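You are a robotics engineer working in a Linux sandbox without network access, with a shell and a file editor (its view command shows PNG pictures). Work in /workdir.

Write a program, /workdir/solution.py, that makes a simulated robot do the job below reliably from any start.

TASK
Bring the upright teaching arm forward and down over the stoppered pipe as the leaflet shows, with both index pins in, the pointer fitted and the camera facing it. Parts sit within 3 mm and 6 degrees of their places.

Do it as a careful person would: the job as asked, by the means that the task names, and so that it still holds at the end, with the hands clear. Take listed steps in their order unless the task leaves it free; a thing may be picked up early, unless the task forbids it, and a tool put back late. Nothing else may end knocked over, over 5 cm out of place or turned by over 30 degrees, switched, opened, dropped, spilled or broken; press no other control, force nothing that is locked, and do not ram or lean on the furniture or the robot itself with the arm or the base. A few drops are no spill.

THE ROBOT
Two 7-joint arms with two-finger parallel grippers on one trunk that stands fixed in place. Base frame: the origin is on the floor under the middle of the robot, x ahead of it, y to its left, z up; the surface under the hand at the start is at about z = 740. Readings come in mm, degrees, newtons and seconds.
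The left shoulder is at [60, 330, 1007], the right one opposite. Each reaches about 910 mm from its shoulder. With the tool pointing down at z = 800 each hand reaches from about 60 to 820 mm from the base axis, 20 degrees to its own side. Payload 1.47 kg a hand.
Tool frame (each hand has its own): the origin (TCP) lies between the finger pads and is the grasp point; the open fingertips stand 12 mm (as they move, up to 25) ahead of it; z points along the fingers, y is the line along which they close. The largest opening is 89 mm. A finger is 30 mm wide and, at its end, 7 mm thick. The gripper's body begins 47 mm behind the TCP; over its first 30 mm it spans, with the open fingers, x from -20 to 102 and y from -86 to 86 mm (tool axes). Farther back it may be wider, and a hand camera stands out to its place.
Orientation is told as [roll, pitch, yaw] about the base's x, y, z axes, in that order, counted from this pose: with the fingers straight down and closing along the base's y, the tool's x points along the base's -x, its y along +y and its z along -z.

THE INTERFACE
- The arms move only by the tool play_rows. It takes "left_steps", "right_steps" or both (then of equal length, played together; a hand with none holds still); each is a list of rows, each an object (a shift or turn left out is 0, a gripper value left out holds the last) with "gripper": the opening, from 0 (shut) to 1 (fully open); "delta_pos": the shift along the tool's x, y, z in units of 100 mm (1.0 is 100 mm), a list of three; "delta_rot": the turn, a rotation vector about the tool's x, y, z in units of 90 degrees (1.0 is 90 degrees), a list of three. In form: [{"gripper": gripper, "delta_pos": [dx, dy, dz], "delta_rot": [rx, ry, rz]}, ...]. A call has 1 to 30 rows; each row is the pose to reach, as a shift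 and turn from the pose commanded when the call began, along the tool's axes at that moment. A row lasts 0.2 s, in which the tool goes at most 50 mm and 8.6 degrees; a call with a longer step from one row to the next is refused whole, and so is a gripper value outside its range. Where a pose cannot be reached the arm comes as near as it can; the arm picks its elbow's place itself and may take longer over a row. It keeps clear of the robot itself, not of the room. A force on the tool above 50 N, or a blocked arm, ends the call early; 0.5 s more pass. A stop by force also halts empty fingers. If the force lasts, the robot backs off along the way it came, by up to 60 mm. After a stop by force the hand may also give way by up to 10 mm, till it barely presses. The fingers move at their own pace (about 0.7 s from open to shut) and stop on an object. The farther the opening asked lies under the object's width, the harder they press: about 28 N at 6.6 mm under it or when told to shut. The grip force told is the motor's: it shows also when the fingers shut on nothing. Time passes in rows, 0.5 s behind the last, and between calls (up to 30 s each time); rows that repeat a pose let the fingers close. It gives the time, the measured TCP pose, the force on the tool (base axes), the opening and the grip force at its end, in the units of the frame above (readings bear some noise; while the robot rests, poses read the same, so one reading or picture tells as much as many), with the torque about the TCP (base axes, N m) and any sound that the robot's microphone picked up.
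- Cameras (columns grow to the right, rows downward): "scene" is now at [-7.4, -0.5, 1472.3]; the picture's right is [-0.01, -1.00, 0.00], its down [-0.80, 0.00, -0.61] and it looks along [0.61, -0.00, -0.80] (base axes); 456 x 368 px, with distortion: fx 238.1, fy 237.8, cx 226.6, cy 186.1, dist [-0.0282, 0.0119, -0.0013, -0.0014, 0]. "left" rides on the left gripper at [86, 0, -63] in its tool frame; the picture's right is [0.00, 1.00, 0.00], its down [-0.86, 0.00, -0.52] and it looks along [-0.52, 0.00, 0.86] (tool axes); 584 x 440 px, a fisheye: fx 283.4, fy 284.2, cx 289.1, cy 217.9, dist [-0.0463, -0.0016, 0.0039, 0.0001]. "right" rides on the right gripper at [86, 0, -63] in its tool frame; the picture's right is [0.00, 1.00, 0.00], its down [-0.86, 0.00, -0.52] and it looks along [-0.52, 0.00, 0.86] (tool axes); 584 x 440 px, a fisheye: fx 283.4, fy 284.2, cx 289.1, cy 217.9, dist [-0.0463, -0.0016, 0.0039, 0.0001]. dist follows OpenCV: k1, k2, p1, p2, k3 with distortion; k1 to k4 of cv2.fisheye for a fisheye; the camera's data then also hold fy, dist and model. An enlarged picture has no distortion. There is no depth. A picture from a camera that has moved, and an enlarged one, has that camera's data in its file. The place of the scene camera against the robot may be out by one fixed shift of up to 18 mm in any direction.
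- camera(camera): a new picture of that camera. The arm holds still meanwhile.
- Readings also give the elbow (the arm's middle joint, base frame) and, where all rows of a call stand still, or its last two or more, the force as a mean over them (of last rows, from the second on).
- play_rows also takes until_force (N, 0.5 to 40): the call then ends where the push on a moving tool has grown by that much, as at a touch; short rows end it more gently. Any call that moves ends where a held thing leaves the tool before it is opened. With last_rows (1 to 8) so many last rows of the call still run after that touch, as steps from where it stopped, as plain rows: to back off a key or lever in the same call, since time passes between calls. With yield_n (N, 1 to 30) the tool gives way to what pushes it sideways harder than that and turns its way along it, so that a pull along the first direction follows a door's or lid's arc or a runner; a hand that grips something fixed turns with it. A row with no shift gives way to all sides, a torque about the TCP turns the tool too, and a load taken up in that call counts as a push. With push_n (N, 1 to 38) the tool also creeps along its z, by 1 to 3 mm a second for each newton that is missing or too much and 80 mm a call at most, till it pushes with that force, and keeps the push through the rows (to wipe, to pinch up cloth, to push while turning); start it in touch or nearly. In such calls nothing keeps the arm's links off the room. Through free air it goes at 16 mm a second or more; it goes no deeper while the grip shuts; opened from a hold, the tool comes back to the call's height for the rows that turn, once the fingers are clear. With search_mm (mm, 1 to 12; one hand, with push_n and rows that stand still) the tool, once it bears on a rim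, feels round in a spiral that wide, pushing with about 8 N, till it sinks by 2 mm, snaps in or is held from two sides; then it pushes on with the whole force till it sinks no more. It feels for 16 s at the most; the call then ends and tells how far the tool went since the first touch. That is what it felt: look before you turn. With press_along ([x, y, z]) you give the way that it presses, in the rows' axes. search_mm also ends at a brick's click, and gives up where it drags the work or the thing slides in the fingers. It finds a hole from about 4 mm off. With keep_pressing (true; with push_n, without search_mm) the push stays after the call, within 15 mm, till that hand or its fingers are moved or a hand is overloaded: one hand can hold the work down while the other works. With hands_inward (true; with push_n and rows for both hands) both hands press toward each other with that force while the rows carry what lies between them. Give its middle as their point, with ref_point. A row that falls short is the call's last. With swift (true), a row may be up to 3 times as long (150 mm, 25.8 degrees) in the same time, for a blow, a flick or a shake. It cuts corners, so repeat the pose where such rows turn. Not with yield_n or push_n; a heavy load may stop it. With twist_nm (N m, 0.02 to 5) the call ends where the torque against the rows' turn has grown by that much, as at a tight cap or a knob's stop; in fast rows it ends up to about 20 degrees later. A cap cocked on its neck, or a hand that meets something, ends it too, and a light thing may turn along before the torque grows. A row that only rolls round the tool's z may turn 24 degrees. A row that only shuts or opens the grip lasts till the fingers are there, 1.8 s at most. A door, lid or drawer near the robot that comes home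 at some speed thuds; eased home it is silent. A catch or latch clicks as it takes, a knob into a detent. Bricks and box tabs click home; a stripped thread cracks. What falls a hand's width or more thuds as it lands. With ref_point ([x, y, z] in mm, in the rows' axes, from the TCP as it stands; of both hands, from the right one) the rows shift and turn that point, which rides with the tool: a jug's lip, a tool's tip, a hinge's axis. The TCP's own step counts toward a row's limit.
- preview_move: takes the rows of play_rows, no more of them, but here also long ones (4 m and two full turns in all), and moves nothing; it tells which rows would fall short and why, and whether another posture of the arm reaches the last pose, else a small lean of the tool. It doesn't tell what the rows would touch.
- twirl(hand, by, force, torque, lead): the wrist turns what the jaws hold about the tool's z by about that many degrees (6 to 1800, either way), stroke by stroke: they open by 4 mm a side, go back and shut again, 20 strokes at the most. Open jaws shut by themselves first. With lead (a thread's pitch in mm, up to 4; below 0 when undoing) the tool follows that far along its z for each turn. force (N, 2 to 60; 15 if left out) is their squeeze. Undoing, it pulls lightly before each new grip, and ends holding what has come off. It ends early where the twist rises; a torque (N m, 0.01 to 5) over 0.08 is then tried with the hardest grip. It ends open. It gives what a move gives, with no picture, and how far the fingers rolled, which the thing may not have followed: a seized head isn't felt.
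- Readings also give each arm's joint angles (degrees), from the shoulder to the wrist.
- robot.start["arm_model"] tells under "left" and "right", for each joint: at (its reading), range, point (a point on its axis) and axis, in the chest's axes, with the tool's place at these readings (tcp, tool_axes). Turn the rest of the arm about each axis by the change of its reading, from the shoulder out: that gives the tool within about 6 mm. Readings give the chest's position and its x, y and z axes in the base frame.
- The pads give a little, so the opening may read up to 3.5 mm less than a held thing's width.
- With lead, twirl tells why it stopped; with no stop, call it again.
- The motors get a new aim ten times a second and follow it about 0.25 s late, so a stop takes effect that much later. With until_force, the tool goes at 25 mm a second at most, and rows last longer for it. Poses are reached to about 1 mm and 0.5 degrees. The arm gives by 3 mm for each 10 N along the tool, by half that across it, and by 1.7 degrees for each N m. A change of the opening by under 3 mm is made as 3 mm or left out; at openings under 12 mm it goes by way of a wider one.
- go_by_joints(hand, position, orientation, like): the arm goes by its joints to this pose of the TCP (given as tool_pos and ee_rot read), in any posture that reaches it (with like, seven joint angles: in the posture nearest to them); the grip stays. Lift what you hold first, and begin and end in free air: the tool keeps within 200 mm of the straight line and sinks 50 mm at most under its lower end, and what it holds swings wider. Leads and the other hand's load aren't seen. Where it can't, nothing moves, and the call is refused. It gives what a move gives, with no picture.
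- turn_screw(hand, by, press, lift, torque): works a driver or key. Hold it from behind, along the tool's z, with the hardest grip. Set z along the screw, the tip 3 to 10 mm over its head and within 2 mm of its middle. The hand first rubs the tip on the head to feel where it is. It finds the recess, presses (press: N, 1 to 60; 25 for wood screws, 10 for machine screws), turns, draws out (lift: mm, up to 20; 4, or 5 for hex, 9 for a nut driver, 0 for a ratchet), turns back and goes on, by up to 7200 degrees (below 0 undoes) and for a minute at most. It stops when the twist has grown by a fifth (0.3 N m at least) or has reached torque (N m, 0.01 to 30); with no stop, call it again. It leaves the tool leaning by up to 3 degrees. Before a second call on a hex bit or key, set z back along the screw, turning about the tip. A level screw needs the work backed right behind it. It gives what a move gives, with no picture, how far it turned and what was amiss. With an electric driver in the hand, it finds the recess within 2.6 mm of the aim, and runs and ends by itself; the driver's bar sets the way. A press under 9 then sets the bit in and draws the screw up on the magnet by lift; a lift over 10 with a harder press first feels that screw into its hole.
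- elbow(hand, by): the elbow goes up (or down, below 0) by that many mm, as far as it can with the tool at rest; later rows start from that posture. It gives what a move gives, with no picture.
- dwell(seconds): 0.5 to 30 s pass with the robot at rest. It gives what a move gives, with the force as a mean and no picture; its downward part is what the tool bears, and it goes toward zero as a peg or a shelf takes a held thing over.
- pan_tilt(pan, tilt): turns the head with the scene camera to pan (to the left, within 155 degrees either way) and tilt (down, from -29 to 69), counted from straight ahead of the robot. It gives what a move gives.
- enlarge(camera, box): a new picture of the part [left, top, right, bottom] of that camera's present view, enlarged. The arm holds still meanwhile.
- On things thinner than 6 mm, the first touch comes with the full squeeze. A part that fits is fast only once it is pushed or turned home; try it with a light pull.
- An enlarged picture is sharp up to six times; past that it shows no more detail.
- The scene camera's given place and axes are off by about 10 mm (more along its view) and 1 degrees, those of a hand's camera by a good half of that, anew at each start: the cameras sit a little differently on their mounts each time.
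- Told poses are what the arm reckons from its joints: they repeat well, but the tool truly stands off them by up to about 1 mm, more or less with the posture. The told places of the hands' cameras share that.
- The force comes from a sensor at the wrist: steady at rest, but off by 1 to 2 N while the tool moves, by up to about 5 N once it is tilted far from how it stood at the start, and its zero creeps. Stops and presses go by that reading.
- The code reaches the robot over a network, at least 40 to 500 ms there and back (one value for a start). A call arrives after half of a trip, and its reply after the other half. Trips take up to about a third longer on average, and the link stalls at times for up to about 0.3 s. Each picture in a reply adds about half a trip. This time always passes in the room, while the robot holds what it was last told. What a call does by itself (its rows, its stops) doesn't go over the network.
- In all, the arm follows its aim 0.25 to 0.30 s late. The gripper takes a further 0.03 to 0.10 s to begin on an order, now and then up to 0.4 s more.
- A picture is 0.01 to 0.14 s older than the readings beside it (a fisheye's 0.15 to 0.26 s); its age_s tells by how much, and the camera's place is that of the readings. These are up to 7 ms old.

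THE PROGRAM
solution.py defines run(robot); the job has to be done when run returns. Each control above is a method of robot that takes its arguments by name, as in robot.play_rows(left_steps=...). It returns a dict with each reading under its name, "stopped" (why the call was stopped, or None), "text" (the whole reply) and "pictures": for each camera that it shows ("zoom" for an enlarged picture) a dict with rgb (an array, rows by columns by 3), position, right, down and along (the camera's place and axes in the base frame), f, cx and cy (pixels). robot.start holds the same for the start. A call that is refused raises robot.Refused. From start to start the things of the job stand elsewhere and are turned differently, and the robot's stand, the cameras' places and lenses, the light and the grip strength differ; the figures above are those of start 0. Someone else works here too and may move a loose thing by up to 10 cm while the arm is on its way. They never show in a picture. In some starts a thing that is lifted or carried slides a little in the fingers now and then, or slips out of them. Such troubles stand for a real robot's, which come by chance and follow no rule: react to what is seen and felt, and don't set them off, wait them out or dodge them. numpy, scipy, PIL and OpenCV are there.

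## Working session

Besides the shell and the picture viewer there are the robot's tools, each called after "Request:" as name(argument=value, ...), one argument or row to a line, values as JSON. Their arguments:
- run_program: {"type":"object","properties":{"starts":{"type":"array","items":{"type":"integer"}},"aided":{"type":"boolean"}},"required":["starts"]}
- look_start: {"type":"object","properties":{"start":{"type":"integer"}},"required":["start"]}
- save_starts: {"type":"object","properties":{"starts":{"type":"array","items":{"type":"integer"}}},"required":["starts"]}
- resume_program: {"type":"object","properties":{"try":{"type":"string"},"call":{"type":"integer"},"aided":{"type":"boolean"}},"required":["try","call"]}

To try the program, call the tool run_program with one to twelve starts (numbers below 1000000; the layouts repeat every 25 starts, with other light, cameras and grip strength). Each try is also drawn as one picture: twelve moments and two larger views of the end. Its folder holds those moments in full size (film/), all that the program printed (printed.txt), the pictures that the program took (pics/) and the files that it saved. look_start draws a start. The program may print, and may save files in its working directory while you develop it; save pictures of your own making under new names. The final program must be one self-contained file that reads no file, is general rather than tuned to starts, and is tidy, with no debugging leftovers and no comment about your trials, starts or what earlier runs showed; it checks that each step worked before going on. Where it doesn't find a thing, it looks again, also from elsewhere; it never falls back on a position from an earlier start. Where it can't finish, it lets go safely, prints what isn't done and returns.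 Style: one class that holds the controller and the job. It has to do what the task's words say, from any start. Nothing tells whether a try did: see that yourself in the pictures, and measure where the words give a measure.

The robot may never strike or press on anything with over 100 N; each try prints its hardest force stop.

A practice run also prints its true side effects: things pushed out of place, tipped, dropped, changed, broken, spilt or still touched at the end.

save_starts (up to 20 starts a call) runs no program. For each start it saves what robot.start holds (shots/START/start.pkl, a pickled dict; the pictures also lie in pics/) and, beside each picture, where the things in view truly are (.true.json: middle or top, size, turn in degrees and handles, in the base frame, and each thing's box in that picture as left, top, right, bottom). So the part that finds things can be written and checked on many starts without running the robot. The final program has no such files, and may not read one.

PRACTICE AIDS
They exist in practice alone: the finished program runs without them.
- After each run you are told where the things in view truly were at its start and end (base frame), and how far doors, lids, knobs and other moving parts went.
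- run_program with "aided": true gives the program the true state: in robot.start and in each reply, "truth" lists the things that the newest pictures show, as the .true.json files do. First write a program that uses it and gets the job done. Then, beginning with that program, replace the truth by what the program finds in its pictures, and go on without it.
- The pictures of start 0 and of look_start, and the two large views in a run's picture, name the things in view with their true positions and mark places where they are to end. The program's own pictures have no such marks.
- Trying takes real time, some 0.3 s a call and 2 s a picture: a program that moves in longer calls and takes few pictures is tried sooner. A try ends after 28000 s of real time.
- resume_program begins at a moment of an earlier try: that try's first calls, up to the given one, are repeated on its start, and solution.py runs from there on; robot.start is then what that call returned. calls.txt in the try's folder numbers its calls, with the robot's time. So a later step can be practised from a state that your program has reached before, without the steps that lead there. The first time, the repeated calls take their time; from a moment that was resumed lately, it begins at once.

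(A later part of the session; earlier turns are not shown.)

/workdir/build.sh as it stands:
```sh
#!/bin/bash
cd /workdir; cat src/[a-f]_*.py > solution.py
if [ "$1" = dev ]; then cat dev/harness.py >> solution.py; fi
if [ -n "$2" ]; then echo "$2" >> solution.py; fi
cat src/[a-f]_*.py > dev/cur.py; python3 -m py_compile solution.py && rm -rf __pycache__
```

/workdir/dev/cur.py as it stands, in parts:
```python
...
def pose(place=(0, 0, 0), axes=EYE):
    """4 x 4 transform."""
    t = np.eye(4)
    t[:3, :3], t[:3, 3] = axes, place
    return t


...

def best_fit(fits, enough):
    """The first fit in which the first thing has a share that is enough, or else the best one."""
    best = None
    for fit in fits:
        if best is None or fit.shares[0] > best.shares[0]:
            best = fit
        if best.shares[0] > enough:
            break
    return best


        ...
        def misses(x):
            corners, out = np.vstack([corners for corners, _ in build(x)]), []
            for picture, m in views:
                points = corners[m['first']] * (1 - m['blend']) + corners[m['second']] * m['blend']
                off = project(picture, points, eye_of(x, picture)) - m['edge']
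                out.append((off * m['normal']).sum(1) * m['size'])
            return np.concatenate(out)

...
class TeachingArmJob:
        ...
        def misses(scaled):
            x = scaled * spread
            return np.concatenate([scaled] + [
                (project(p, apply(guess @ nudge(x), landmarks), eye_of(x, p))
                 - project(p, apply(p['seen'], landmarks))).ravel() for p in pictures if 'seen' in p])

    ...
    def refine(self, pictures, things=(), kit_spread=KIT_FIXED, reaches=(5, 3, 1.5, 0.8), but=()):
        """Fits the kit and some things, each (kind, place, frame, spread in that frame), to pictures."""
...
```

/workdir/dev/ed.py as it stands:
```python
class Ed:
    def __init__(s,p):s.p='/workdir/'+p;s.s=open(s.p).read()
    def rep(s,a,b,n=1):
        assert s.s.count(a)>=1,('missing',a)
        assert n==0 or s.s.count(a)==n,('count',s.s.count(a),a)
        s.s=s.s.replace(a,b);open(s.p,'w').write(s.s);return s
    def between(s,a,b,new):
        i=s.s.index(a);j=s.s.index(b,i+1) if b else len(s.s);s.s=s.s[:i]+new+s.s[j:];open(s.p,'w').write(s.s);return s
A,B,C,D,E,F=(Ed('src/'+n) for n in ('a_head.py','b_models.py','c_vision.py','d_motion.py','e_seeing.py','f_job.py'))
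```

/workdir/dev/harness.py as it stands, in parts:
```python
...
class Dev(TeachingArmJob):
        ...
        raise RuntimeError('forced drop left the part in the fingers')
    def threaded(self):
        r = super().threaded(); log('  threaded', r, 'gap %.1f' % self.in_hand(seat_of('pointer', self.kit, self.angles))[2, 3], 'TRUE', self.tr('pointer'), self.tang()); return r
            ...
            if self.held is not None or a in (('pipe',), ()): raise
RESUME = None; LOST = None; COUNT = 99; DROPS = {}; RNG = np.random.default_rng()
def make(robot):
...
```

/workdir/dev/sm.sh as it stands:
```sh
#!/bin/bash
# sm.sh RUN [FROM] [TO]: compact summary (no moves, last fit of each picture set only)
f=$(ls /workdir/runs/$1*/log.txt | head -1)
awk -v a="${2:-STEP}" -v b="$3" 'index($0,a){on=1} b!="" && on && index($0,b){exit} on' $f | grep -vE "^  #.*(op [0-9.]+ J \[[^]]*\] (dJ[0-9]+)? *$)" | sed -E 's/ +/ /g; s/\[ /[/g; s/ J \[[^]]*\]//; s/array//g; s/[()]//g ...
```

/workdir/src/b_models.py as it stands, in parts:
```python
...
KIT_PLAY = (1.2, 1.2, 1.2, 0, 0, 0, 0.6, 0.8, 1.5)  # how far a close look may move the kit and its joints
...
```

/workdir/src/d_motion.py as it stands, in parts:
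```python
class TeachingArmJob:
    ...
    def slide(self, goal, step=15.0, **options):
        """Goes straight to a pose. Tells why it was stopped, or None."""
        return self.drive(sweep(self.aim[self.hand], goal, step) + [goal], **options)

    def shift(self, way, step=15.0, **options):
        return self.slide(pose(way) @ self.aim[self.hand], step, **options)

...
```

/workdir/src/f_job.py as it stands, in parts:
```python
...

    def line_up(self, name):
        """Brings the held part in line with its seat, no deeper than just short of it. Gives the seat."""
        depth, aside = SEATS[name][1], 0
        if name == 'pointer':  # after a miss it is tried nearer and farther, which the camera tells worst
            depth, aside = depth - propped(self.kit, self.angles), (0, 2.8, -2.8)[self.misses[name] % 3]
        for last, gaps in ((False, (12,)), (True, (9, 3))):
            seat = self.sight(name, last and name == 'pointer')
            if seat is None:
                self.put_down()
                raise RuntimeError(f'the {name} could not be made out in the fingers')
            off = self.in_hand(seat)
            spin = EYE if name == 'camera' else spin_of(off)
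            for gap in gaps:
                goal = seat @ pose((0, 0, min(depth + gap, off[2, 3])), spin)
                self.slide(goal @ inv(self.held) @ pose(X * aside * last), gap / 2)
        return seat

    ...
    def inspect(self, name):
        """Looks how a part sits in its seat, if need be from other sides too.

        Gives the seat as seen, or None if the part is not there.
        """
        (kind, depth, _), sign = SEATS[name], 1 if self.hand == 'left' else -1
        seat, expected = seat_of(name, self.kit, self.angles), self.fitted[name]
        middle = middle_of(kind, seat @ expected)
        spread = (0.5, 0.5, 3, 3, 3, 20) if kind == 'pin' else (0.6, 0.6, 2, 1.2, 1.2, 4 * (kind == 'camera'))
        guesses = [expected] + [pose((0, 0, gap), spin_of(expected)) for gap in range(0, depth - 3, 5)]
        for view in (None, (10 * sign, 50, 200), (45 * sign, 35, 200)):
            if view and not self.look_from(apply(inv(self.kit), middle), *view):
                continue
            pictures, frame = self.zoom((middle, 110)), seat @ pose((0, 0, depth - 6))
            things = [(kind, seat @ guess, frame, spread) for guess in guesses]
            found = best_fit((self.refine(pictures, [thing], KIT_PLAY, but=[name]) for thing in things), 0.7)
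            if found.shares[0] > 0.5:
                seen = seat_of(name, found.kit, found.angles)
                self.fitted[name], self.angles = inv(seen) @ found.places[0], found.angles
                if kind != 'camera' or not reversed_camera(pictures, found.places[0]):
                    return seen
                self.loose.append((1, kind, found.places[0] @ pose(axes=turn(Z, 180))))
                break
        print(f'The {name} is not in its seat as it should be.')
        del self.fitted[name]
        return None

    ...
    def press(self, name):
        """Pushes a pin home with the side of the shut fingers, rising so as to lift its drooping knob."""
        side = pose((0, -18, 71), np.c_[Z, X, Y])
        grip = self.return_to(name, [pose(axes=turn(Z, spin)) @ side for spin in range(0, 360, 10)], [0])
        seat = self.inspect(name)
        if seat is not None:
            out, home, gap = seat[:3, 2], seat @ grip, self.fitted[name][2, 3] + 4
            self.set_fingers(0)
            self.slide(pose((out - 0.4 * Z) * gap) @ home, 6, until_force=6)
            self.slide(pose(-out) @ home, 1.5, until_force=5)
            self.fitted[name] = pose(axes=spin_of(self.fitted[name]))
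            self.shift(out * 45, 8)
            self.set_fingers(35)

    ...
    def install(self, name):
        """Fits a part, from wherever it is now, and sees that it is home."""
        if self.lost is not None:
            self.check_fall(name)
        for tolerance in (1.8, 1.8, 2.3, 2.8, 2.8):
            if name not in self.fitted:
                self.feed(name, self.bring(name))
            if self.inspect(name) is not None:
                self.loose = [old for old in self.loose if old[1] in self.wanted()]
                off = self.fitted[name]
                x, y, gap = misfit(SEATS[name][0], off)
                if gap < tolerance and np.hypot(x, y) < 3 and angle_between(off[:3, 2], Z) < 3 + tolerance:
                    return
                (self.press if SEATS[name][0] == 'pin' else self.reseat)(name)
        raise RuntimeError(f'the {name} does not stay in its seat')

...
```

View /workdir/m.png

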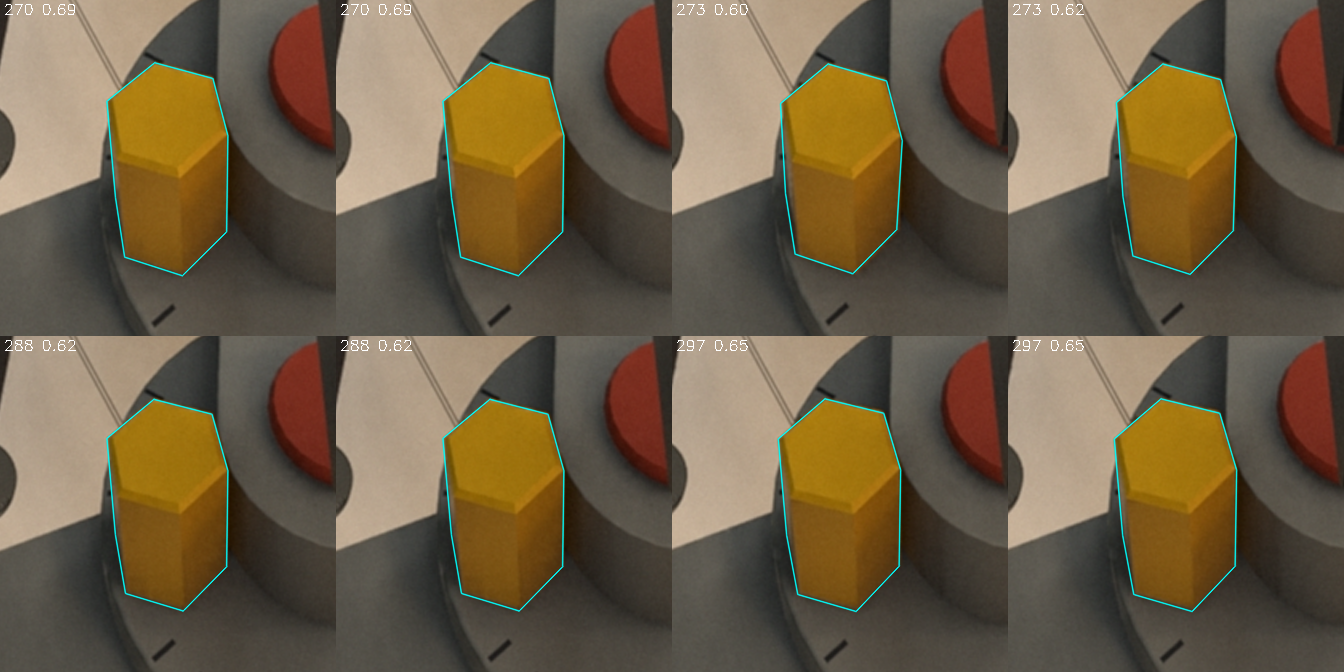

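```bash
cd /workdir && export OMP_NUM_THREADS=1 && python3 - <<'X'
exec(open('dev/ed.py').read())
C.rep('''def best_fit(fits, enough):
    """The first fit in which the first thing has a share that is enough, or else the best one."""
    best = None
    for fit in fits:
        if best is None or fit.shares[0] > best.shares[0]:
''','''def best_fit(fits, enough, margin=0):
    """The first fit in which the first thing has a share that is enough, or else the best one.

    A later fit counts as better only if it is so by the margin.
    """
    best = None
    for fit in fits:
        if best is None or fit.shares[0] > best.shares[0] + margin:
''')
F.rep("""            found = best_fit((self.refine(pictures, [thing], KIT_PLAY, but=[name]) for thing in things), 0.7)
""", """            fits = (self.refine(pictures, [thing], KIT_PLAY, but=[name]) for thing in things)
            found = best_fit(fits, 0.7, 0.1)
""")
F.rep("""            self.slide(pose(-out) @ home, 1.5, until_force=5)
""", """            if self.slide(pose(-out) @ home, 1.5, until_force=min(5 + 4 * self.misses[name], 13)):
                self.misses[name] += 1
""")
F.rep("(1.8, 1.8, 2.3, 2.8, 2.8)", "(1.8, 1.8, 2.3, 2.8, 3.3)")
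X
./build.sh; grep -n "STEP install pointer" runs/043_start231/log.txt | head -1; ./build.sh dev "RESUME=('043_start231',244); COUNT=2"
```

```text
249:STEP install pointer call 244
```

Request:
resume_program(
  try="043_start231",
  call=244,
  aided=true,
)

```text
start 231: the program ran to its end; ended at 451 s after 65 calls; force stops 0; side effects: none; picture: runs/044_start231/film.png
truly, at the start (base frame, mm): index pin middle [476.0, 112.0, 748.0], turned -110.0 degrees; index pin middle [493.0, 2.0, 748.0], turned -92.0 degrees; practice pipe middle [403.0, 47.0, 758.0], turned 17.0 degrees; pipe stopper middle [589.0, 366.0, 748.0], turned 177.0 degrees; mast camera middle [466.0, -83.0, 752.0], turned 21.0 degrees; teach pointer middle [498.0, -205.0, 797.0], turned -67.0 degrees; teaching wrist middle [627.0, 160.0, 1039.0], turned to -0.0 degrees (shut -10.0, open 95.0); teaching forearm middle [657.0, 160.0, 973.0], turned to -0.0 degrees (shut -10.0, open 95.0); teaching upper arm middle [628.0, 160.0, 896.0], turned to -0.0 degrees (shut -10.0, open 55.0); tool holder middle [530.0, -192.0, 754.0], turned -67.0 degrees; green hose plug middle [510.0, -485.0, 747.0], turned 90.0 degrees
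truly, at the end (base frame, mm): index pin middle [601.0, 140.0, 845.0], turned -90.0 degrees; index pin middle [634.0, 61.0, 895.0], turned -90.0 degrees; practice pipe middle [623.0, -4.0, 770.0], turned 18.0 degrees; pipe stopper middle [624.0, -4.0, 788.0], turned 176.0 degrees; mast camera middle [466.0, -83.0, 752.0], turned 21.0 degrees; teach pointer middle [623.0, -5.0, 853.0], turned -70.0 degrees; yellow hose plug middle [468.0, -509.0, 747.0], turned 90.0 degrees
truly, parts that move: teaching wrist turns from -10 (shut) to 95 (open) degrees: -0 at the start, -0 to 70.3 on the way, 70.3 at the end; teaching forearm turns from -10 (shut) to 95 (open) degrees: -0 at the start, -0 to 70.5 on the way, 70.5 at the end; teaching upper arm turns from -10 (shut) to 55 (open) degrees: -0 at the start, -0 to 41.9 on the way, 40.1 at the end
The teaching arm is set up.
real 44s, robot 451s, 309 calls
```

```bash
cd /workdir && dev/sm.sh 044_start231 "STEP" "" 190 | grep -vE "pick" | head -30;  grep -E "^  #2(5[5-9]|6[0-3])" runs/044_start231/log.txt | sed -E 's/ +/ /g; s/ J \[[^]]*\]//' | cut -c1-130
```

```text
STEP install pointer call 244
 fit1 examine [247] ['pointer' [-0.9 -0.3 0  -0.7 -0.2 0 ]] share [80 0 0 0 0]
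 examine pointer share 0.80 pics [247] [497.6 -204.5 796.2] tilt 1 [0 0] TRUE [[498 -205 797] -67 1]
 fit3 sight [257] ['pointer' [0.3 1  0.3 0.7 0  0 ]] kit [-0.1 0.3 -0.1] [40.4 69.1 70.2] share [82.8 94.8 62.9 87.3 84.7]
 fit4 sight [259] ['pointer' [-1.8 -0.1 1.8 -0.1 0.2 -0.1]] kit [-0.3 0.5 -0.5] [40.3 69 70.3] share [83.7 92.4 67.2 89.3 81 ]
 fit6 sight [264] ['pointer' [0.1 0  -0.1 0.2 0  -0.1]] kit [-0.5 0.4 -0.7] [41.3 69.9 69.6] share [78 92.8 74.2 76 86.7]
 threaded True gap 8.4 TRUE [[623 -6 858] -68 0] [41.4 69.8 69.5]
 fit23 inspect [268] ['pointer' [0  -0.4 0  0.3 0  0 ]] kit [-0.1 0.5 0.2] [41.6 70.2 69.4] share [13.6 91.1 70 93 67.1]
 inspect pointer [-0.7 -0.6 0.2] [-0.6 -0.4] TRUE [[623 -6 849] -68 2] [41.6 70.2 69.5]
STEP true_up call 268
 fit24 measure [273 274 275 276] kit [-0.5 0.4 -0.2] [41.7 70.2 69.5] share [79.7 92.1 86.4 67.2] TRUE [41.6 70.2 69.5]
 fit25 measure [288 289 290 291] kit [-0.6 0.2 -0.2] [40.4 70.4 70.2] share [78.8 91.2 80.2 75.7] TRUE [40.4 70.3 70.3]
 fit26 measure [303 304 305 306] kit [-0.5 0.6 0 ] [40.1 70.5 70.3] share [77.8 92.7 79.3 73.6] TRUE [40.1 70.5 70.3]
>>> The teaching arm is set up.
 #255 t379 go r 0 [ 622.4 -5.4 1016.9] [ 0. 0. -0.] F [ 0.4 0. -0.6] op 18.0 dJ4 
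 #258 t383 pl r 3 [ 622.3 -5.3 1006.8] [1. 0. 0.] F [ 0.1 -0.2 -0.2] op 18.0 
 #260 t384 pl r 2 [ 620.1 -5.2 1005.9] [1. 0. 0.] F [ 0. -0.3 0. ] op 18.0 
 #261 t386 pl r 6 [ 620.3 -5. 1000.1] [1. 0. 0.] F [ 0. -0.1 -0.1] op 18.0 
 #262 t391 pl r 21 {'until_force': 3} [620.7 -6.1 947.5] [1. 0. 0.] F [ 0.3 -1.3 0.2] op 18.0 
 #263 t394 pl r 14 {'until_force': 3} [620.7 -6.1 915.8] [1. 0. 0.] F [ 0.4 -0.4 -0.1] op 18.0 
```

```bash
cd /workdir && python3 - <<'X'
exec(open('dev/ed.py').read())
h=Ed('dev/harness.py'); h.rep("    def threaded(self):","""    def line_up(self, name):
        r = super().line_up(name)
        if NUDGE.get(name): self.shift(X * NUDGE[name].pop(0), 2)
        return r
    def threaded(self):"""); h.rep("RESUME = None; LOST","NUDGE = {}; RESUME = None; LOST")
X
./build.sh dev "RESUME=('043_start231',244); COUNT=2; NUDGE={'pointer':[-5,-4.5,-4.5]}"
```

```text
(no output)
```

Request:
resume_program(
  try="043_start231",
  call=244,
  aided=true,
)

```text
start 231: the program ran to its end; ended at 503 s after 103 calls; force stops 0; side effects: none; picture: runs/045_start231/film.png
truly, at the start (base frame, mm): index pin middle [476.0, 112.0, 748.0], turned -110.0 degrees; index pin middle [493.0, 2.0, 748.0], turned -92.0 degrees; practice pipe middle [403.0, 47.0, 758.0], turned 17.0 degrees; pipe stopper middle [589.0, 366.0, 748.0], turned 177.0 degrees; mast camera middle [466.0, -83.0, 752.0], turned 21.0 degrees; teach pointer middle [498.0, -205.0, 797.0], turned -67.0 degrees; teaching wrist middle [627.0, 160.0, 1039.0], turned to -0.0 degrees (shut -10.0, open 95.0); teaching forearm middle [657.0, 160.0, 973.0], turned to -0.0 degrees (shut -10.0, open 95.0); teaching upper arm middle [628.0, 160.0, 896.0], turned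 to -0.0 degrees (shut -10.0, open 55.0); tool holder middle [530.0, -192.0, 754.0], turned -67.0 degrees; green hose plug middle [510.0, -485.0, 747.0], turned 90.0 degrees
truly, at the end (base frame, mm): index pin middle [601.0, 140.0, 845.0], turned -90.0 degrees; index pin middle [634.0, 60.0, 895.0], turned -90.0 degrees; practice pipe middle [623.0, -4.0, 770.0], turned 18.0 degrees; pipe stopper middle [624.0, -4.0, 788.0], turned 176.0 degrees; mast camera middle [466.0, -83.0, 752.0], turned 21.0 degrees; teach pointer middle [623.0, -5.0, 853.0], turned -77.0 degrees; yellow hose plug middle [468.0, -509.0, 747.0], turned 90.0 degrees
truly, parts that move: teaching wrist turns from -10 (shut) to 95 (open) degrees: -0 at the start, -0 to 71.9 on the way, 69.6 at the end; teaching forearm turns from -10 (shut) to 95 (open) degrees: -0 at the start, -0 to 72.3 on the way, 69.9 at the end; teaching upper arm turns from -10 (shut) to 55 (open) degrees: -0 at the start, -0 to 42.4 on the way, 40.4 at the end
Trying again: the pointer did not go in.
Trying again: the pointer did not go in.
The teaching arm is set up.
real 65s, robot 503s, 347 calls
```

```bash
cd /workdir && dev/sm.sh 045_start231 "STEP" "" 190 | grep -vE "pick|examine" | head -30
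```

```text
STEP install pointer call 244
 fit3 sight [257] ['pointer' [0  0  0  0.6 0  0 ]] kit [-0.4 0.2 -0.5] [40.3 69.1 70.2] share [81.4 94.1 71 88.9 85 ]
 fit4 sight [259] ['pointer' [-0.9 -0.1 0.8 -0.1 2.7 0 ]] kit [-0.5 0 -0.8] [40.2 69.1 70.4] share [85.3 93.8 71.9 92 87.1]
 #263 t388 pl r 21 {uf3} [613.6 -6.4 992.3] [1 -2 0] F [0.2 0 0 ] op 18 TOUCH6
 fit6 sight [264] ['pointer' [0  0  0.1 -0.2 0.1 0 ]] kit [-0.4 0.3 -0.3] [41.5 69.4 70.2] share [81 92.9 66.7 93.9 82.5]
 threaded False gap 80.8 TRUE [[617 -7 935] -68 1] [41.6 69.3 70.3]
>>> Trying again: the pointer did not go in.
 fit8 sight [268] ['pointer' [-0.1 0  0.1 -0.1 -0.1 0 ]] kit [-0.2 0.5 -0.2] [41.5 69.4 70.3] share [82.8 91.9 67.1 88.9 86.9]
 fit9 sight [270] ['pointer' [-0.4 0  0.5 0  0.4 0 ]] kit [-0.2 0.3 -0.8] [41.5 69.4 70.3] share [83.2 91.3 70.7 90.8 89.1]
 #274 t401 pl r 21 {uf3} [610.2 -9.6 983.8] [2 -3 0] F [0.2 -0.1 0.1] op 18 TOUCH8
 fit11 sight [275] ['pointer' [-0.1 0  0.1 -0.1 -0.1 0 ]] kit [-0.7 0.2 -0.6] [42.4 72.3 70.3] share [90.8 91.4 72.2 91.4 87.5]
 threaded False gap 73 TRUE [[614 -9 926] -68 2] [42.4 72.3 70.3]
>>> Trying again: the pointer did not go in.
 fit13 sight [279] ['pointer' [0  0  0  0  -0.1 0 ]] kit [-0.6 0.5 -0.4] [42.3 72.4 70.3] share [85.2 92.3 65.3 81.9 86.7]
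 fit14 sight [281] ['pointer' [-0.3 0  0.3 0  1.3 0 ]] kit [-0.5 0.4 -0.4] [42.4 72.3 70.2] share [80.8 92.5 73.7 91 84.8]
 #285 t416 pl r 21 {uf3} [615.7 -14.3 960.9] [6 -4 0] F [2 0.5 -1.2] op 18 TOUCH14
 fit16 sight [286] ['pointer' [0  0  0.1 0  -0.1 0 ]] kit [-0.7 0.5 -0.6] [42.3 72.5 70.1] share [88.9 87.7 0 91.1 91.8]
 threaded True gap 50.1 TRUE [[621 -9 904] -68 6] [42.4 72.3 70.3]
 fit18 inspect [290] ['pointer' [-0.2 -0.1 -1.6 0.3 -0.1 0 ]] kit [-0.2 0.5 -0.5] [42.3 72.3 70.2] share [80.9 90.6 74.5 90.6 80 ]
 inspect pointer [0  -0.5 -1.2] [-0.1 -0.3] TRUE [[623 -5 849] -77 5] [42.4 72.3 70.4]
STEP true_up call 290
 fit19 measure [293 294 295 296] kit [-0.7 0.6 0 ] [42.5 72.2 70.4] share [78.9 89.4 92.4 75.4] TRUE [42.4 72.3 70.4]
 fit20 measure [308 309 310 311] kit [-0.6 0.4 -0.2] [41 72.2 71.2] share [77.8 91.7 86.3 70.8] TRUE [41 72.1 71.1]
 fit21 measure [324 325 326 327] kit [-0.5 0.2 -0.3] [40.3 70.3 71.8] share [78.2 93.2 81.9 72.6] TRUE [40.3 70.2 71.8]
 fit22 measure [341 342 343 344] kit [-0.6 0.4 0 ] [40.4 70 69.4] share [78.4 91.6 82.8 72.6] TRUE [40.4 69.9 69.6]
>>> The teaching arm is set up.
```

```bash
cd /workdir && cat > dev/steps.sh <<'X'
#!/bin/bash
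for r in "$@"; do for d in /workdir/runs/$r*; do echo "$(basename $d): $(grep -E '^STEP|^>>>' $d/log.txt | awk '/^STEP/{n=$NF; if(name!="")printf "%s:%d ", name, n-p; p=n; name=substr($2=="install"?$3:$2,1,5)} END{print name}')"; done; done
X
chmod +x dev/steps.sh; dev/steps.sh 041 042 043; dev/sm.sh 043_start232 "STEP swing" "STEP install pointer" 170 | grep -vE "pick|examine|sight|fit.* inspect"
```

```text
041_start200: prepa:56 pipe:96 stopp:32 swing:23 swing:16 swing:18 true_:6 shoul:25 elbow:30 true_:11 point:25 true_:8 camer
041_start201: prepa:59 pipe:22 stopp:26 swing:21 swing:16 swing:18 true_:6 shoul:25 elbow:29 true_:11 point:24 true_:7 camer
041_start202: prepa:52 pipe:24 stopp:25 swing:22 swing:16 swing:19 true_:6 shoul:25 elbow:29 true_:27 point:26 true_:7 camer
041_start203: prepa:56 pipe:23 stopp:25 swing:22 swing:17 swing:18 true_:6 shoul:25 elbow:45 true_:10 point:26 true_:8 camer
041_start204: prepa:59 pipe:84 stopp:54 swing:21 swing:16 swing:18 true_:6 shoul:25 elbow:29 true_:11 point:23 true_:7 camer
041_start205: prepa:52 pipe:42 stopp:25 swing:23 swing:17 swing:20 true_:6 shoul:25 elbow:29 true_:10 point:24 true_:8 camer
042_start206: prepa:59 pipe:22 stopp:27 swing:21 swing:16 swing:18 true_:6 shoul:25 elbow:29 true_:11 point:24 true_:8 camer
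042_start208: prepa:59 pipe:22 stopp:24 swing:22 swing:16 swing:18 true_:6 shoul:25 elbow:29 true_:11 point:24 true_:8 camer
042_start209: prepa:56 pipe:23 stopp:28 swing:22 swing:16 swing:18 true_:6 shoul:25 elbow:29 true_:25 point:27 true_:9 camer
042_start210: prepa:57 pipe:39 stopp:26 swing:21 swing:16 swing:18 true_:6 shoul:25 elbow:30 true_:25 point:24 true_:9 camer
042_start211: prepa:58 pipe:23 stopp:51 swing:21 swing:16 swing:18 true_:21 shoul:26 elbow:29 true_:11 point:23 true_:7 camer
042_start225: prepa:56 pipe:22 stopp:31 swing:21 swing:16 swing:18 true_:6 shoul:25 elbow:30 true_:11 point:24 true_:42 camer
043_start226: prepa:59 pipe:22 stopp:27 swing:21 swing:16 swing:18 true_:6 shoul:25 elbow:29 true_:11 point:24 true_:7 camer:44 true_
043_start227: prepa:52 pipe:42 stopp:25 swing:22 swing:17 swing:19 true_:6 shoul:25 elbow:29 true_:10 point:26 true_:7 camer:42 true_
043_start228: prepa:56 pipe:23 stopp:26 swing:23 swing:17 swing:20 true_:70 shoul:25 elbow:45 true_:10 point:26 true_:9 camer:23 true_
043_start229: prepa:59 pipe:25 stopp:24 swing:21 swing:16 swing:18 true_:21 shoul:25 elbow:29 true_:26 point:23 true_:7 camer:114 true_
043_start230: prepa:56 pipe:24 stopp:24 swing:23 swing:16 swing:19 true_:6 shoul:25 elbow:29 true_:10 point:35 true_:8 camer:21 true_
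043_start231: prepa:59 pipe:22 stopp:27 swing:22 swing:16 swing:18 true_:6 shoul:34 elbow:29 true_:11 point
043_start232: prepa:53 pipe:22 stopp:47 swing:23 swing:17 swing:18 true_:38 shoul:25 elbow:29 true_:74 point:24 true_:9 camer:42 true_
043_start233: prepa:59 pipe:45 stopp:23 swing:22 swing:16 swing:18 true_:6 shoul:34 elbow:74 true_:26 point:24 true_:7 camer:43 true_
STEP swing 0 call 122
 fit29 measure [142 143 144 145] kit [0.2 0.1 0.2] [39.4 0.1 0.1] share [83.4 93.8 90.3 78.8] TRUE [39.4 0.1 0]
STEP swing 1 call 145
 fit30 measure [159 160 161 162] kit [-0.1 0.4 0.3] [40.4 68.9 0 ] share [81.7 92.1 88.6 70.6] TRUE [40.4 68.8 0.2]
STEP swing 2 call 162
 fit31 measure [177 178 179 180] kit [0 0.1 0.4] [40.3 68.5 70.5] share [83.7 94.7 90.2 74.8] TRUE [40.3 68.4 70.6]
STEP true_up call 180
 fit32 measure [183 184 185 186] kit [0 0.1 0.3] [40.3 68.5 70.6] share [84.1 92.9 91.1 76.3] TRUE [40.3 68.4 70.6]
 fit33 measure [200 201 202 203] kit [0.1 0.4 0.2] [40.3 69.8 70.8] share [82.3 92.4 84.7 74.1] TRUE [40.3 69.8 70.6]
 fit34 measure [215 216 217 218] kit [0.1 0.1 0.3] [40 69.9 70.6] share [82.3 92.2 87.2 74.8] TRUE [40 69.9 70.6]
STEP install shoulder pin call 218
 inspect shoulder pin [-0.7 -0.6 0.9] [-0.9 -1.1] TRUE [[601 41 845] -90 92 [483 -80 748] -83 90] [40.1 70 70.6]
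STEP install elbow pin call 243
 inspect elbow pin [0.7 -1.6 14 ] [1.2 -1.8] TRUE [[601 41 845] -90 92 [622 -39 894] -90 94] [40.1 70 70.6]
 inspect elbow pin [0.9 -1.9 13.4] [1.3 -1.9] TRUE [[601 41 845] -90 92 [622 -39 894] -90 94] [40.1 70 70.6]
 inspect elbow pin [0  -0.9 0.6] [0.3 -1.5] TRUE [[601 41 845] -90 92 [634 -39 895] -91 92] [40.2 70.1 70.6]
STEP true_up call 272
 fit65 measure [279 280 281 282] kit [-0.2 0.2 0.3] [40.2 70.3 70.5] share [83.5 93.7 88.9 74.3] TRUE [40.2 70.1 70.6]
 fit66 measure [294 295 296 297] kit [0 0.6 0.6] [40 70.3 70.7] share [83.3 92.3 90.3 75 ] TRUE [40 70.2 70.6]
 fit67 measure [309 310 311 312] kit [-0.1 0.4 0.4] [39.9 70.4 70.5] share [83.7 91.8 87 75.6] TRUE [39.9 70.3 70.6]
 fit68 measure [326 327 328 329] kit [0 0.3 0.4] [40 70.4 70.6] share [83.8 93.5 91.2 76.5] TRUE [40 70.3 70.6]
 fit69 measure [343 344 345 346] kit [0.3 0.4 0.5] [40 69.6 70.5] share [84 91.8 86.2 72.6] TRUE [40.1 69.5 70.6]
```

```bash
cd /workdir && ./build.sh dev && rm -rf dev/src_v6 && cp -r src dev/src_v6
```

```text
(no output)
```

Request:
run_program(
  starts=[234,235,236,250,251,252,253,254],
  aided=true,
)

```text
start 234: the program ran to its end; ended at 596 s after 362 calls; force stops 0; side effects: none; picture: runs/046_start234/film.png
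truly, at the start (base frame, mm): index pin middle [443.0, -36.0, 748.0], turned -111.0 degrees; index pin middle [460.0, 37.0, 748.0], turned -62.0 degrees; practice pipe middle [617.0, 221.0, 758.0], turned -75.0 degrees; pipe stopper middle [674.0, 174.0, 748.0], turned 9.0 degrees; mast camera middle [677.0, -274.0, 752.0], turned 43.0 degrees; teach pointer middle [524.0, -294.0, 797.0], turned -68.0 degrees; teaching wrist middle [627.0, 60.0, 1039.0], turned to -0.0 degrees (shut -10.0, open 95.0); teaching forearm middle [657.0, 60.0, 973.0], turned to -0.0 degrees (shut -10.0, open 95.0); teaching upper arm middle [628.0, 60.0, 896.0], turned to -0.0 degrees (shut -10.0, open 55.0); tool holder middle [555.0, -282.0, 754.0], turned -68.0 degrees; top tool cabinet drawer middle [660.0, 950.0, 872.0], slid to 0.0 (shut 0.0, open 375.0); microfibre cloth middle [747.0, 949.0, 963.0], its own corners [[917.0, 1114.0, 964.0], [593.0, 1116.0, 963.0], [585.0, 794.0, 964.0], [908.0, 791.0, 963.0]], 100% lying open
truly, at the end (base frame, mm): index pin middle [634.0, -39.0, 895.0], turned -90.0 degrees; index pin middle [601.0, 40.0, 845.0], turned -90.0 degrees; practice pipe middle [622.0, -105.0, 770.0], turned -2.0 degrees; pipe stopper middle [622.0, -105.0, 788.0], turned -6.0 degrees; mast camera middle [668.0, -154.0, 787.0], turned -90.0 degrees; teach pointer middle [623.0, -105.0, 853.0], turned -70.0 degrees
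truly, parts that move: teaching wrist turns from -10 (shut) to 95 (open) degrees: -0 at the start, -0.3 to 69.9 on the way, 69.9 at the end; teaching forearm turns from -10 (shut) to 95 (open) degrees: -0 at the start, -7.3 to 70.2 on the way, 70 at the end; teaching upper arm turns from -10 (shut) to 55 (open) degrees: -0 at the start, -2.1 to 40.1 on the way, 40.1 at the end; top tool cabinet drawer slides from 0 (shut) to 375 (open) mm: 0 at the start, 0 to 0 on the way, 0 at the end
Trying again: the pipe slipped out of the fingers.
The teaching arm is set up.
real 333s, robot 596s, 362 calls

start 235: the program ran to its end; ended at 599 s after 331 calls; force stops 0; side effects: none; picture: runs/046_start235/film.png
truly, at the start (base frame, mm): index pin middle [460.0, 67.0, 748.0], turned -73.0 degrees; index pin middle [489.0, -104.0, 748.0], turned -93.0 degrees; practice pipe middle [426.0, -6.0, 758.0], turned 68.0 degrees; pipe stopper middle [541.0, 358.0, 748.0], turned 65.0 degrees; mast camera middle [504.0, -195.0, 752.0], turned 145.0 degrees; teach pointer middle [541.0, -238.0, 797.0], turned -64.0 degrees; teaching wrist middle [627.0, 110.0, 1039.0], turned to -0.0 degrees (shut -10.0, open 95.0); teaching forearm middle [657.0, 110.0, 973.0], turned to -0.0 degrees (shut -10.0, open 95.0); teaching upper arm middle [628.0, 110.0, 896.0], turned to -0.0 degrees (shut -10.0, open 55.0); tool holder middle [572.0, -224.0, 754.0], turned -64.0 degrees
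truly, at the end (base frame, mm): index pin middle [600.0, 91.0, 845.0], turned -90.0 degrees; index pin middle [634.0, 11.0, 895.0], turned -90.0 degrees; practice pipe middle [623.0, -55.0, 770.0], turned 54.0 degrees; pipe stopper middle [623.0, -55.0, 788.0], turned 65.0 degrees; mast camera middle [668.0, -104.0, 787.0], turned -90.0 degrees; teach pointer middle [623.0, -54.0, 853.0], turned -62.0 degrees
truly, parts that move: teaching wrist turns from -10 (shut) to 95 (open) degrees: -0 at the start, -0 to 69.9 on the way, 69.6 at the end; teaching forearm turns from -10 (shut) to 95 (open) degrees: -0 at the start, -0 to 70.2 on the way, 70.2 at the end; teaching upper arm turns from -10 (shut) to 55 (open) degrees: -0 at the start, -0 to 40.7 on the way, 40.2 at the end
The teaching arm is set up.
real 291s, robot 598s, 331 calls

start 236: the program ran to its end; ended at 590 s after 331 calls; force stops 0; side effects: none; picture: runs/046_start236/film.png
truly, at the start (base frame, mm): index pin middle [565.0, 244.0, 748.0], turned -76.0 degrees; index pin middle [475.0, 96.0, 748.0], turned -97.0 degrees; practice pipe middle [425.0, 275.0, 758.0], turned -34.0 degrees; pipe stopper middle [687.0, 410.0, 748.0], turned 34.0 degrees; mast camera middle [403.0, -139.0, 775.0], turned -131.0 degrees; teach pointer middle [561.0, -174.0, 797.0], turned -128.0 degrees; teaching wrist middle [627.0, 160.0, 1039.0], turned to -0.0 degrees (shut -10.0, open 95.0); teaching forearm middle [657.0, 160.0, 973.0], turned to -0.0 degrees (shut -10.0, open 95.0); teaching upper arm middle [628.0, 160.0, 896.0], turned to -0.0 degrees (shut -10.0, open 55.0); tool holder middle [587.0, -195.0, 754.0], turned -128.0 degrees; arm leaflet middle [839.0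, 47.0, 873.0], turned -96.0 degrees
truly, at the end (base frame, mm): index pin middle [601.0, 140.0, 845.0], turned -90.0 degrees; index pin middle [634.0, 60.0, 895.0], turned -90.0 degrees; practice pipe middle [622.0, -5.0, 770.0], turned -16.0 degrees; pipe stopper middle [623.0, -5.0, 788.0], turned 1.0 degrees; mast camera middle [668.0, -54.0, 787.0], turned -89.0 degrees; teach pointer middle [623.0, -5.0, 853.0], turned -124.0 degrees; yellow hose plug middle [468.0, -509.0, 747.0], turned 90.0 degrees
truly, parts that move: teaching wrist turns from -10 (shut) to 95 (open) degrees: -0 at the start, -0 to 70.4 on the way, 70.4 at the end; teaching forearm turns from -10 (shut) to 95 (open) degrees: -0 at the start, -0 to 69.9 on the way, 69.8 at the end; teaching upper arm turns from -10 (shut) to 55 (open) degrees: -0 at the start, -0 to 40.4 on the way, 40.4 at the end
Trying again: the stopper slipped out of the fingers.
Trying again: the shoulder pin did not go in.
The teaching arm is set up.
real 299s, robot 590s, 331 calls

start 250: the program ran to its end; ended at 484 s after 330 calls; force stops 0; side effects: none; picture: runs/046_start250/film.png
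truly, at the start (base frame, mm): index pin middle [465.0, 4.0, 748.0], turned -79.0 degrees; index pin middle [504.0, -114.0, 748.0], turned -91.0 degrees; practice pipe middle [535.0, 235.0, 758.0], turned 150.0 degrees; pipe stopper middle [761.0, 150.0, 748.0], turned -145.0 degrees; mast camera middle [401.0, -145.0, 752.0], turned -157.0 degrees; teach pointer middle [659.0, -262.0, 797.0], turned -83.0 degrees; teaching wrist middle [627.0, 110.0, 1039.0], turned to -0.0 degrees (shut -10.0, open 95.0); teaching forearm middle [657.0, 110.0, 973.0], turned to -0.0 degrees (shut -10.0, open 95.0); teaching upper arm middle [628.0, 110.0, 896.0], turned to -0.0 degrees (shut -10.0, open 55.0)
truly, at the end (base frame, mm): index pin middle [601.0, 90.0, 845.0], turned -90.0 degrees; index pin middle [634.0, 11.0, 896.0], turned -90.0 degrees; practice pipe middle [623.0, -55.0, 770.0], turned 150.0 degrees; pipe stopper middle [624.0, -55.0, 788.0], turned -148.0 degrees; mast camera middle [668.0, -104.0, 787.0], turned -90.0 degrees; teach pointer middle [623.0, -54.0, 853.0], turned -79.0 degrees
truly, parts that move: teaching wrist turns from -10 (shut) to 95 (open) degrees: -0 at the start, -0.3 to 69.5 on the way, 69.5 at the end; teaching forearm turns from -10 (shut) to 95 (open) degrees: -0 at the start, -0 to 70.8 on the way, 70.8 at the end; teaching upper arm turns from -10 (shut) to 55 (open) degrees: -0 at the start, -0 to 39.8 on the way, 39.8 at the end
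The teaching arm is set up.
real 259s, robot 484s, 330 calls

start 251: the program ran to its end; ended at 558 s after 349 calls; force stops 0; side effects: none; picture: runs/046_start251/film.png
truly, at the start (base frame, mm): index pin middle [474.0, 78.0, 748.0], turned -52.0 degrees; index pin middle [462.0, -7.0, 748.0], turned -89.0 degrees; practice pipe middle [462.0, 190.0, 758.0], turned 160.0 degrees; pipe stopper middle [663.0, 286.0, 748.0], turned 131.0 degrees; mast camera middle [604.0, -164.0, 752.0], turned 142.0 degrees; teach pointer middle [439.0, -132.0, 797.0], turned -125.0 degrees; tool holder middle [466.0, -151.0, 754.0], turned -125.0 degrees; teaching wrist middle [627.0, 160.0, 1039.0], turned to -0.0 degrees (shut -10.0, open 95.0); teaching forearm middle [657.0, 160.0, 973.0], turned to -0.0 degrees (shut -10.0, open 95.0); teaching upper arm middle [628.0, 160.0, 896.0], turned to -0.0 degrees (shut -10.0, open 55.0); green hose plug middle [510.0, -485.0, 747.0], turned 90.0 degrees; yellow hose plug middle [468.0, -509.0, 747.0], turned 90.0 degrees
truly, at the end (base frame, mm): index pin middle [634.0, 60.0, 895.0], turned -90.0 degrees; index pin middle [601.0, 140.0, 845.0], turned -90.0 degrees; practice pipe middle [623.0, -4.0, 770.0], turned 174.0 degrees; pipe stopper middle [624.0, -5.0, 788.0], turned 131.0 degrees; mast camera middle [668.0, -54.0, 787.0], turned -90.0 degrees; teach pointer middle [623.0, -6.0, 853.0], turned -123.0 degrees; yellow hose plug middle [468.0, -509.0, 747.0], turned 90.0 degrees
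truly, parts that move: teaching wrist turns from -10 (shut) to 95 (open) degrees: -0 at the start, -0 to 70.2 on the way, 69.8 at the end; teaching forearm turns from -10 (shut) to 95 (open) degrees: -0 at the start, -0 to 70.5 on the way, 69.6 at the end; teaching upper arm turns from -10 (shut) to 55 (open) degrees: -0 at the start, -0 to 40.5 on the way, 40.4 at the end
The teaching arm is set up.
real 283s, robot 558s, 349 calls

start 252: the program ran to its end; ended at 519 s after 321 calls; force stops 0; side effects: none; picture: runs/046_start252/film.png
truly, at the start (base frame, mm): index pin middle [469.0, -14.0, 748.0], turned -63.0 degrees; index pin middle [485.0, -78.0, 748.0], turned -65.0 degrees; practice pipe middle [654.0, 251.0, 758.0], turned -10.0 degrees; pipe stopper middle [619.0, 191.0, 748.0], turned -141.0 degrees; mast camera middle [466.0, -147.0, 752.0], turned -15.0 degrees; teach pointer middle [607.0, -319.0, 797.0], turned -70.0 degrees; teaching wrist middle [627.0, 60.0, 1039.0], turned to -0.0 degrees (shut -10.0, open 95.0); teaching forearm middle [657.0, 60.0, 973.0], turned to -0.0 degrees (shut -10.0, open 95.0); teaching upper arm middle [628.0, 60.0, 896.0], turned to -0.0 degrees (shut -10.0, open 55.0)
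truly, at the end (base frame, mm): index pin middle [600.0, 40.0, 845.0], turned -90.0 degrees; index pin middle [634.0, -40.0, 895.0], turned -90.0 degrees; practice pipe middle [622.0, -105.0, 770.0], turned -41.0 degrees; pipe stopper middle [622.0, -105.0, 788.0], turned -155.0 degrees; mast camera middle [668.0, -154.0, 787.0], turned -89.0 degrees; teach pointer middle [623.0, -105.0, 852.0], turned -72.0 degrees
truly, parts that move: teaching wrist turns from -10 (shut) to 95 (open) degrees: -0 at the start, -0 to 70.5 on the way, 70.5 at the end; teaching forearm turns from -10 (shut) to 95 (open) degrees: -0 at the start, -0 to 70 on the way, 70 at the end; teaching upper arm turns from -10 (shut) to 55 (open) degrees: -0 at the start, -0 to 40.5 on the way, 40.5 at the end
The teaching arm is set up.
real 271s, robot 519s, 321 calls

start 253: the program ran to its end; ended at 478 s after 307 calls; force stops 0; side effects: none; picture: runs/046_start253/film.png
truly, at the start (base frame, mm): index pin middle [459.0, 42.0, 748.0], turned -119.0 degrees; index pin middle [475.0, -83.0, 748.0], turned -70.0 degrees; practice pipe middle [370.0, 104.0, 758.0], turned 161.0 degrees; pipe stopper middle [594.0, 295.0, 748.0], turned 26.0 degrees; mast camera middle [409.0, -151.0, 775.0], turned -79.0 degrees; teach pointer middle [514.0, -317.0, 797.0], turned -65.0 degrees; teaching wrist middle [627.0, 60.0, 1039.0], turned to -0.0 degrees (shut -10.0, open 95.0); teaching forearm middle [657.0, 60.0, 973.0], turned to -0.0 degrees (shut -10.0, open 95.0); teaching upper arm middle [628.0, 60.0, 896.0], turned to -0.0 degrees (shut -10.0, open 55.0); tool holder middle [545.0, -303.0, 754.0], turned -65.0 degrees
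truly, at the end (base frame, mm): index pin middle [600.0, 40.0, 845.0], turned -90.0 degrees; index pin middle [634.0, -39.0, 895.0], turned -90.0 degrees; practice pipe middle [623.0, -105.0, 770.0], turned 146.0 degrees; pipe stopper middle [622.0, -105.0, 788.0], turned -4.0 degrees; mast camera middle [668.0, -154.0, 787.0], turned -89.0 degrees; teach pointer middle [623.0, -105.0, 853.0], turned -56.0 degrees
truly, parts that move: teaching wrist turns from -10 (shut) to 95 (open) degrees: -0 at the start, -0.1 to 70.6 on the way, 70.6 at the end; teaching forearm turns from -10 (shut) to 95 (open) degrees: -0 at the start, -0 to 69.9 on the way, 69.9 at the end; teaching upper arm turns from -10 (shut) to 55 (open) degrees: -0 at the start, -0 to 40.2 on the way, 40.2 at the end
The teaching arm is set up.
real 267s, robot 478s, 307 calls

start 254: the program ran to its end; ended at 737 s after 418 calls; force stops 0; side effects: none; picture: runs/046_start254/film.png
truly, at the start (base frame, mm): index pin middle [470.0, 94.0, 748.0], turned -104.0 degrees; index pin middle [498.0, 149.0, 748.0], turned -75.0 degrees; practice pipe middle [743.0, 239.0, 758.0], turned 9.0 degrees; pipe stopper middle [521.0, 260.0, 748.0], turned -2.0 degrees; mast camera middle [678.0, -209.0, 752.0], turned -3.0 degrees; teach pointer middle [530.0, -140.0, 797.0], turned -115.0 degrees; teaching wrist middle [627.0, 160.0, 1039.0], turned to -0.0 degrees (shut -10.0, open 95.0); teaching forearm middle [657.0, 160.0, 973.0], turned to -0.0 degrees (shut -10.0, open 95.0); teaching upper arm middle [628.0, 160.0, 896.0], turned to -0.0 degrees (shut -10.0, open 55.0); tool holder middle [560.0, -154.0, 754.0], turned -115.0 degrees
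truly, at the end (base frame, mm): index pin middle [634.0, 60.0, 895.0], turned -90.0 degrees; index pin middle [601.0, 140.0, 845.0], turned -90.0 degrees; practice pipe middle [623.0, -4.0, 770.0], turned 12.0 degrees; pipe stopper middle [623.0, -4.0, 788.0], turned 12.0 degrees; mast camera middle [668.0, -54.0, 787.0], turned -90.0 degrees; teach pointer middle [623.0, -5.0, 853.0], turned -117.0 degrees; yellow hose plug middle [468.0, -509.0, 747.0], turned 90.0 degrees
truly, parts that move: teaching wrist turns from -10 (shut) to 95 (open) degrees: -0 at the start, -0 to 70.9 on the way, 70.9 at the end; teaching forearm turns from -10 (shut) to 95 (open) degrees: -0 at the start, -0 to 70.4 on the way, 69.8 at the end; teaching upper arm turns from -10 (shut) to 55 (open) degrees: -0 at the start, -0 to 40.6 on the way, 40.3 at the end
The teaching arm is set up.
real 337s, robot 737s, 418 calls
```

```bash
cd /workdir && ls && cat build.sh && cat src/*.py | awk 'length>110' | head && wc -l src/*.py
```

```text
build.sh
dev
m.png
m2.png
mont.py
pics
runs
shots
solution.py
src
start0
tr.py
#!/bin/bash
cd /workdir; cat src/[a-f]_*.py > solution.py
if [ "$1" = dev ]; then cat dev/harness.py >> solution.py; fi
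if [ -n "$2" ]; then echo "$2" >> solution.py; fi
cat src/[a-f]_*.py > dev/cur.py; python3 -m py_compile solution.py && rm -rf __pycache__
   148 src/a_head.py
   255 src/b_models.py
   246 src/c_vision.py
   305 src/d_motion.py
   301 src/e_seeing.py
   627 src/f_job.py
  1882 total
```

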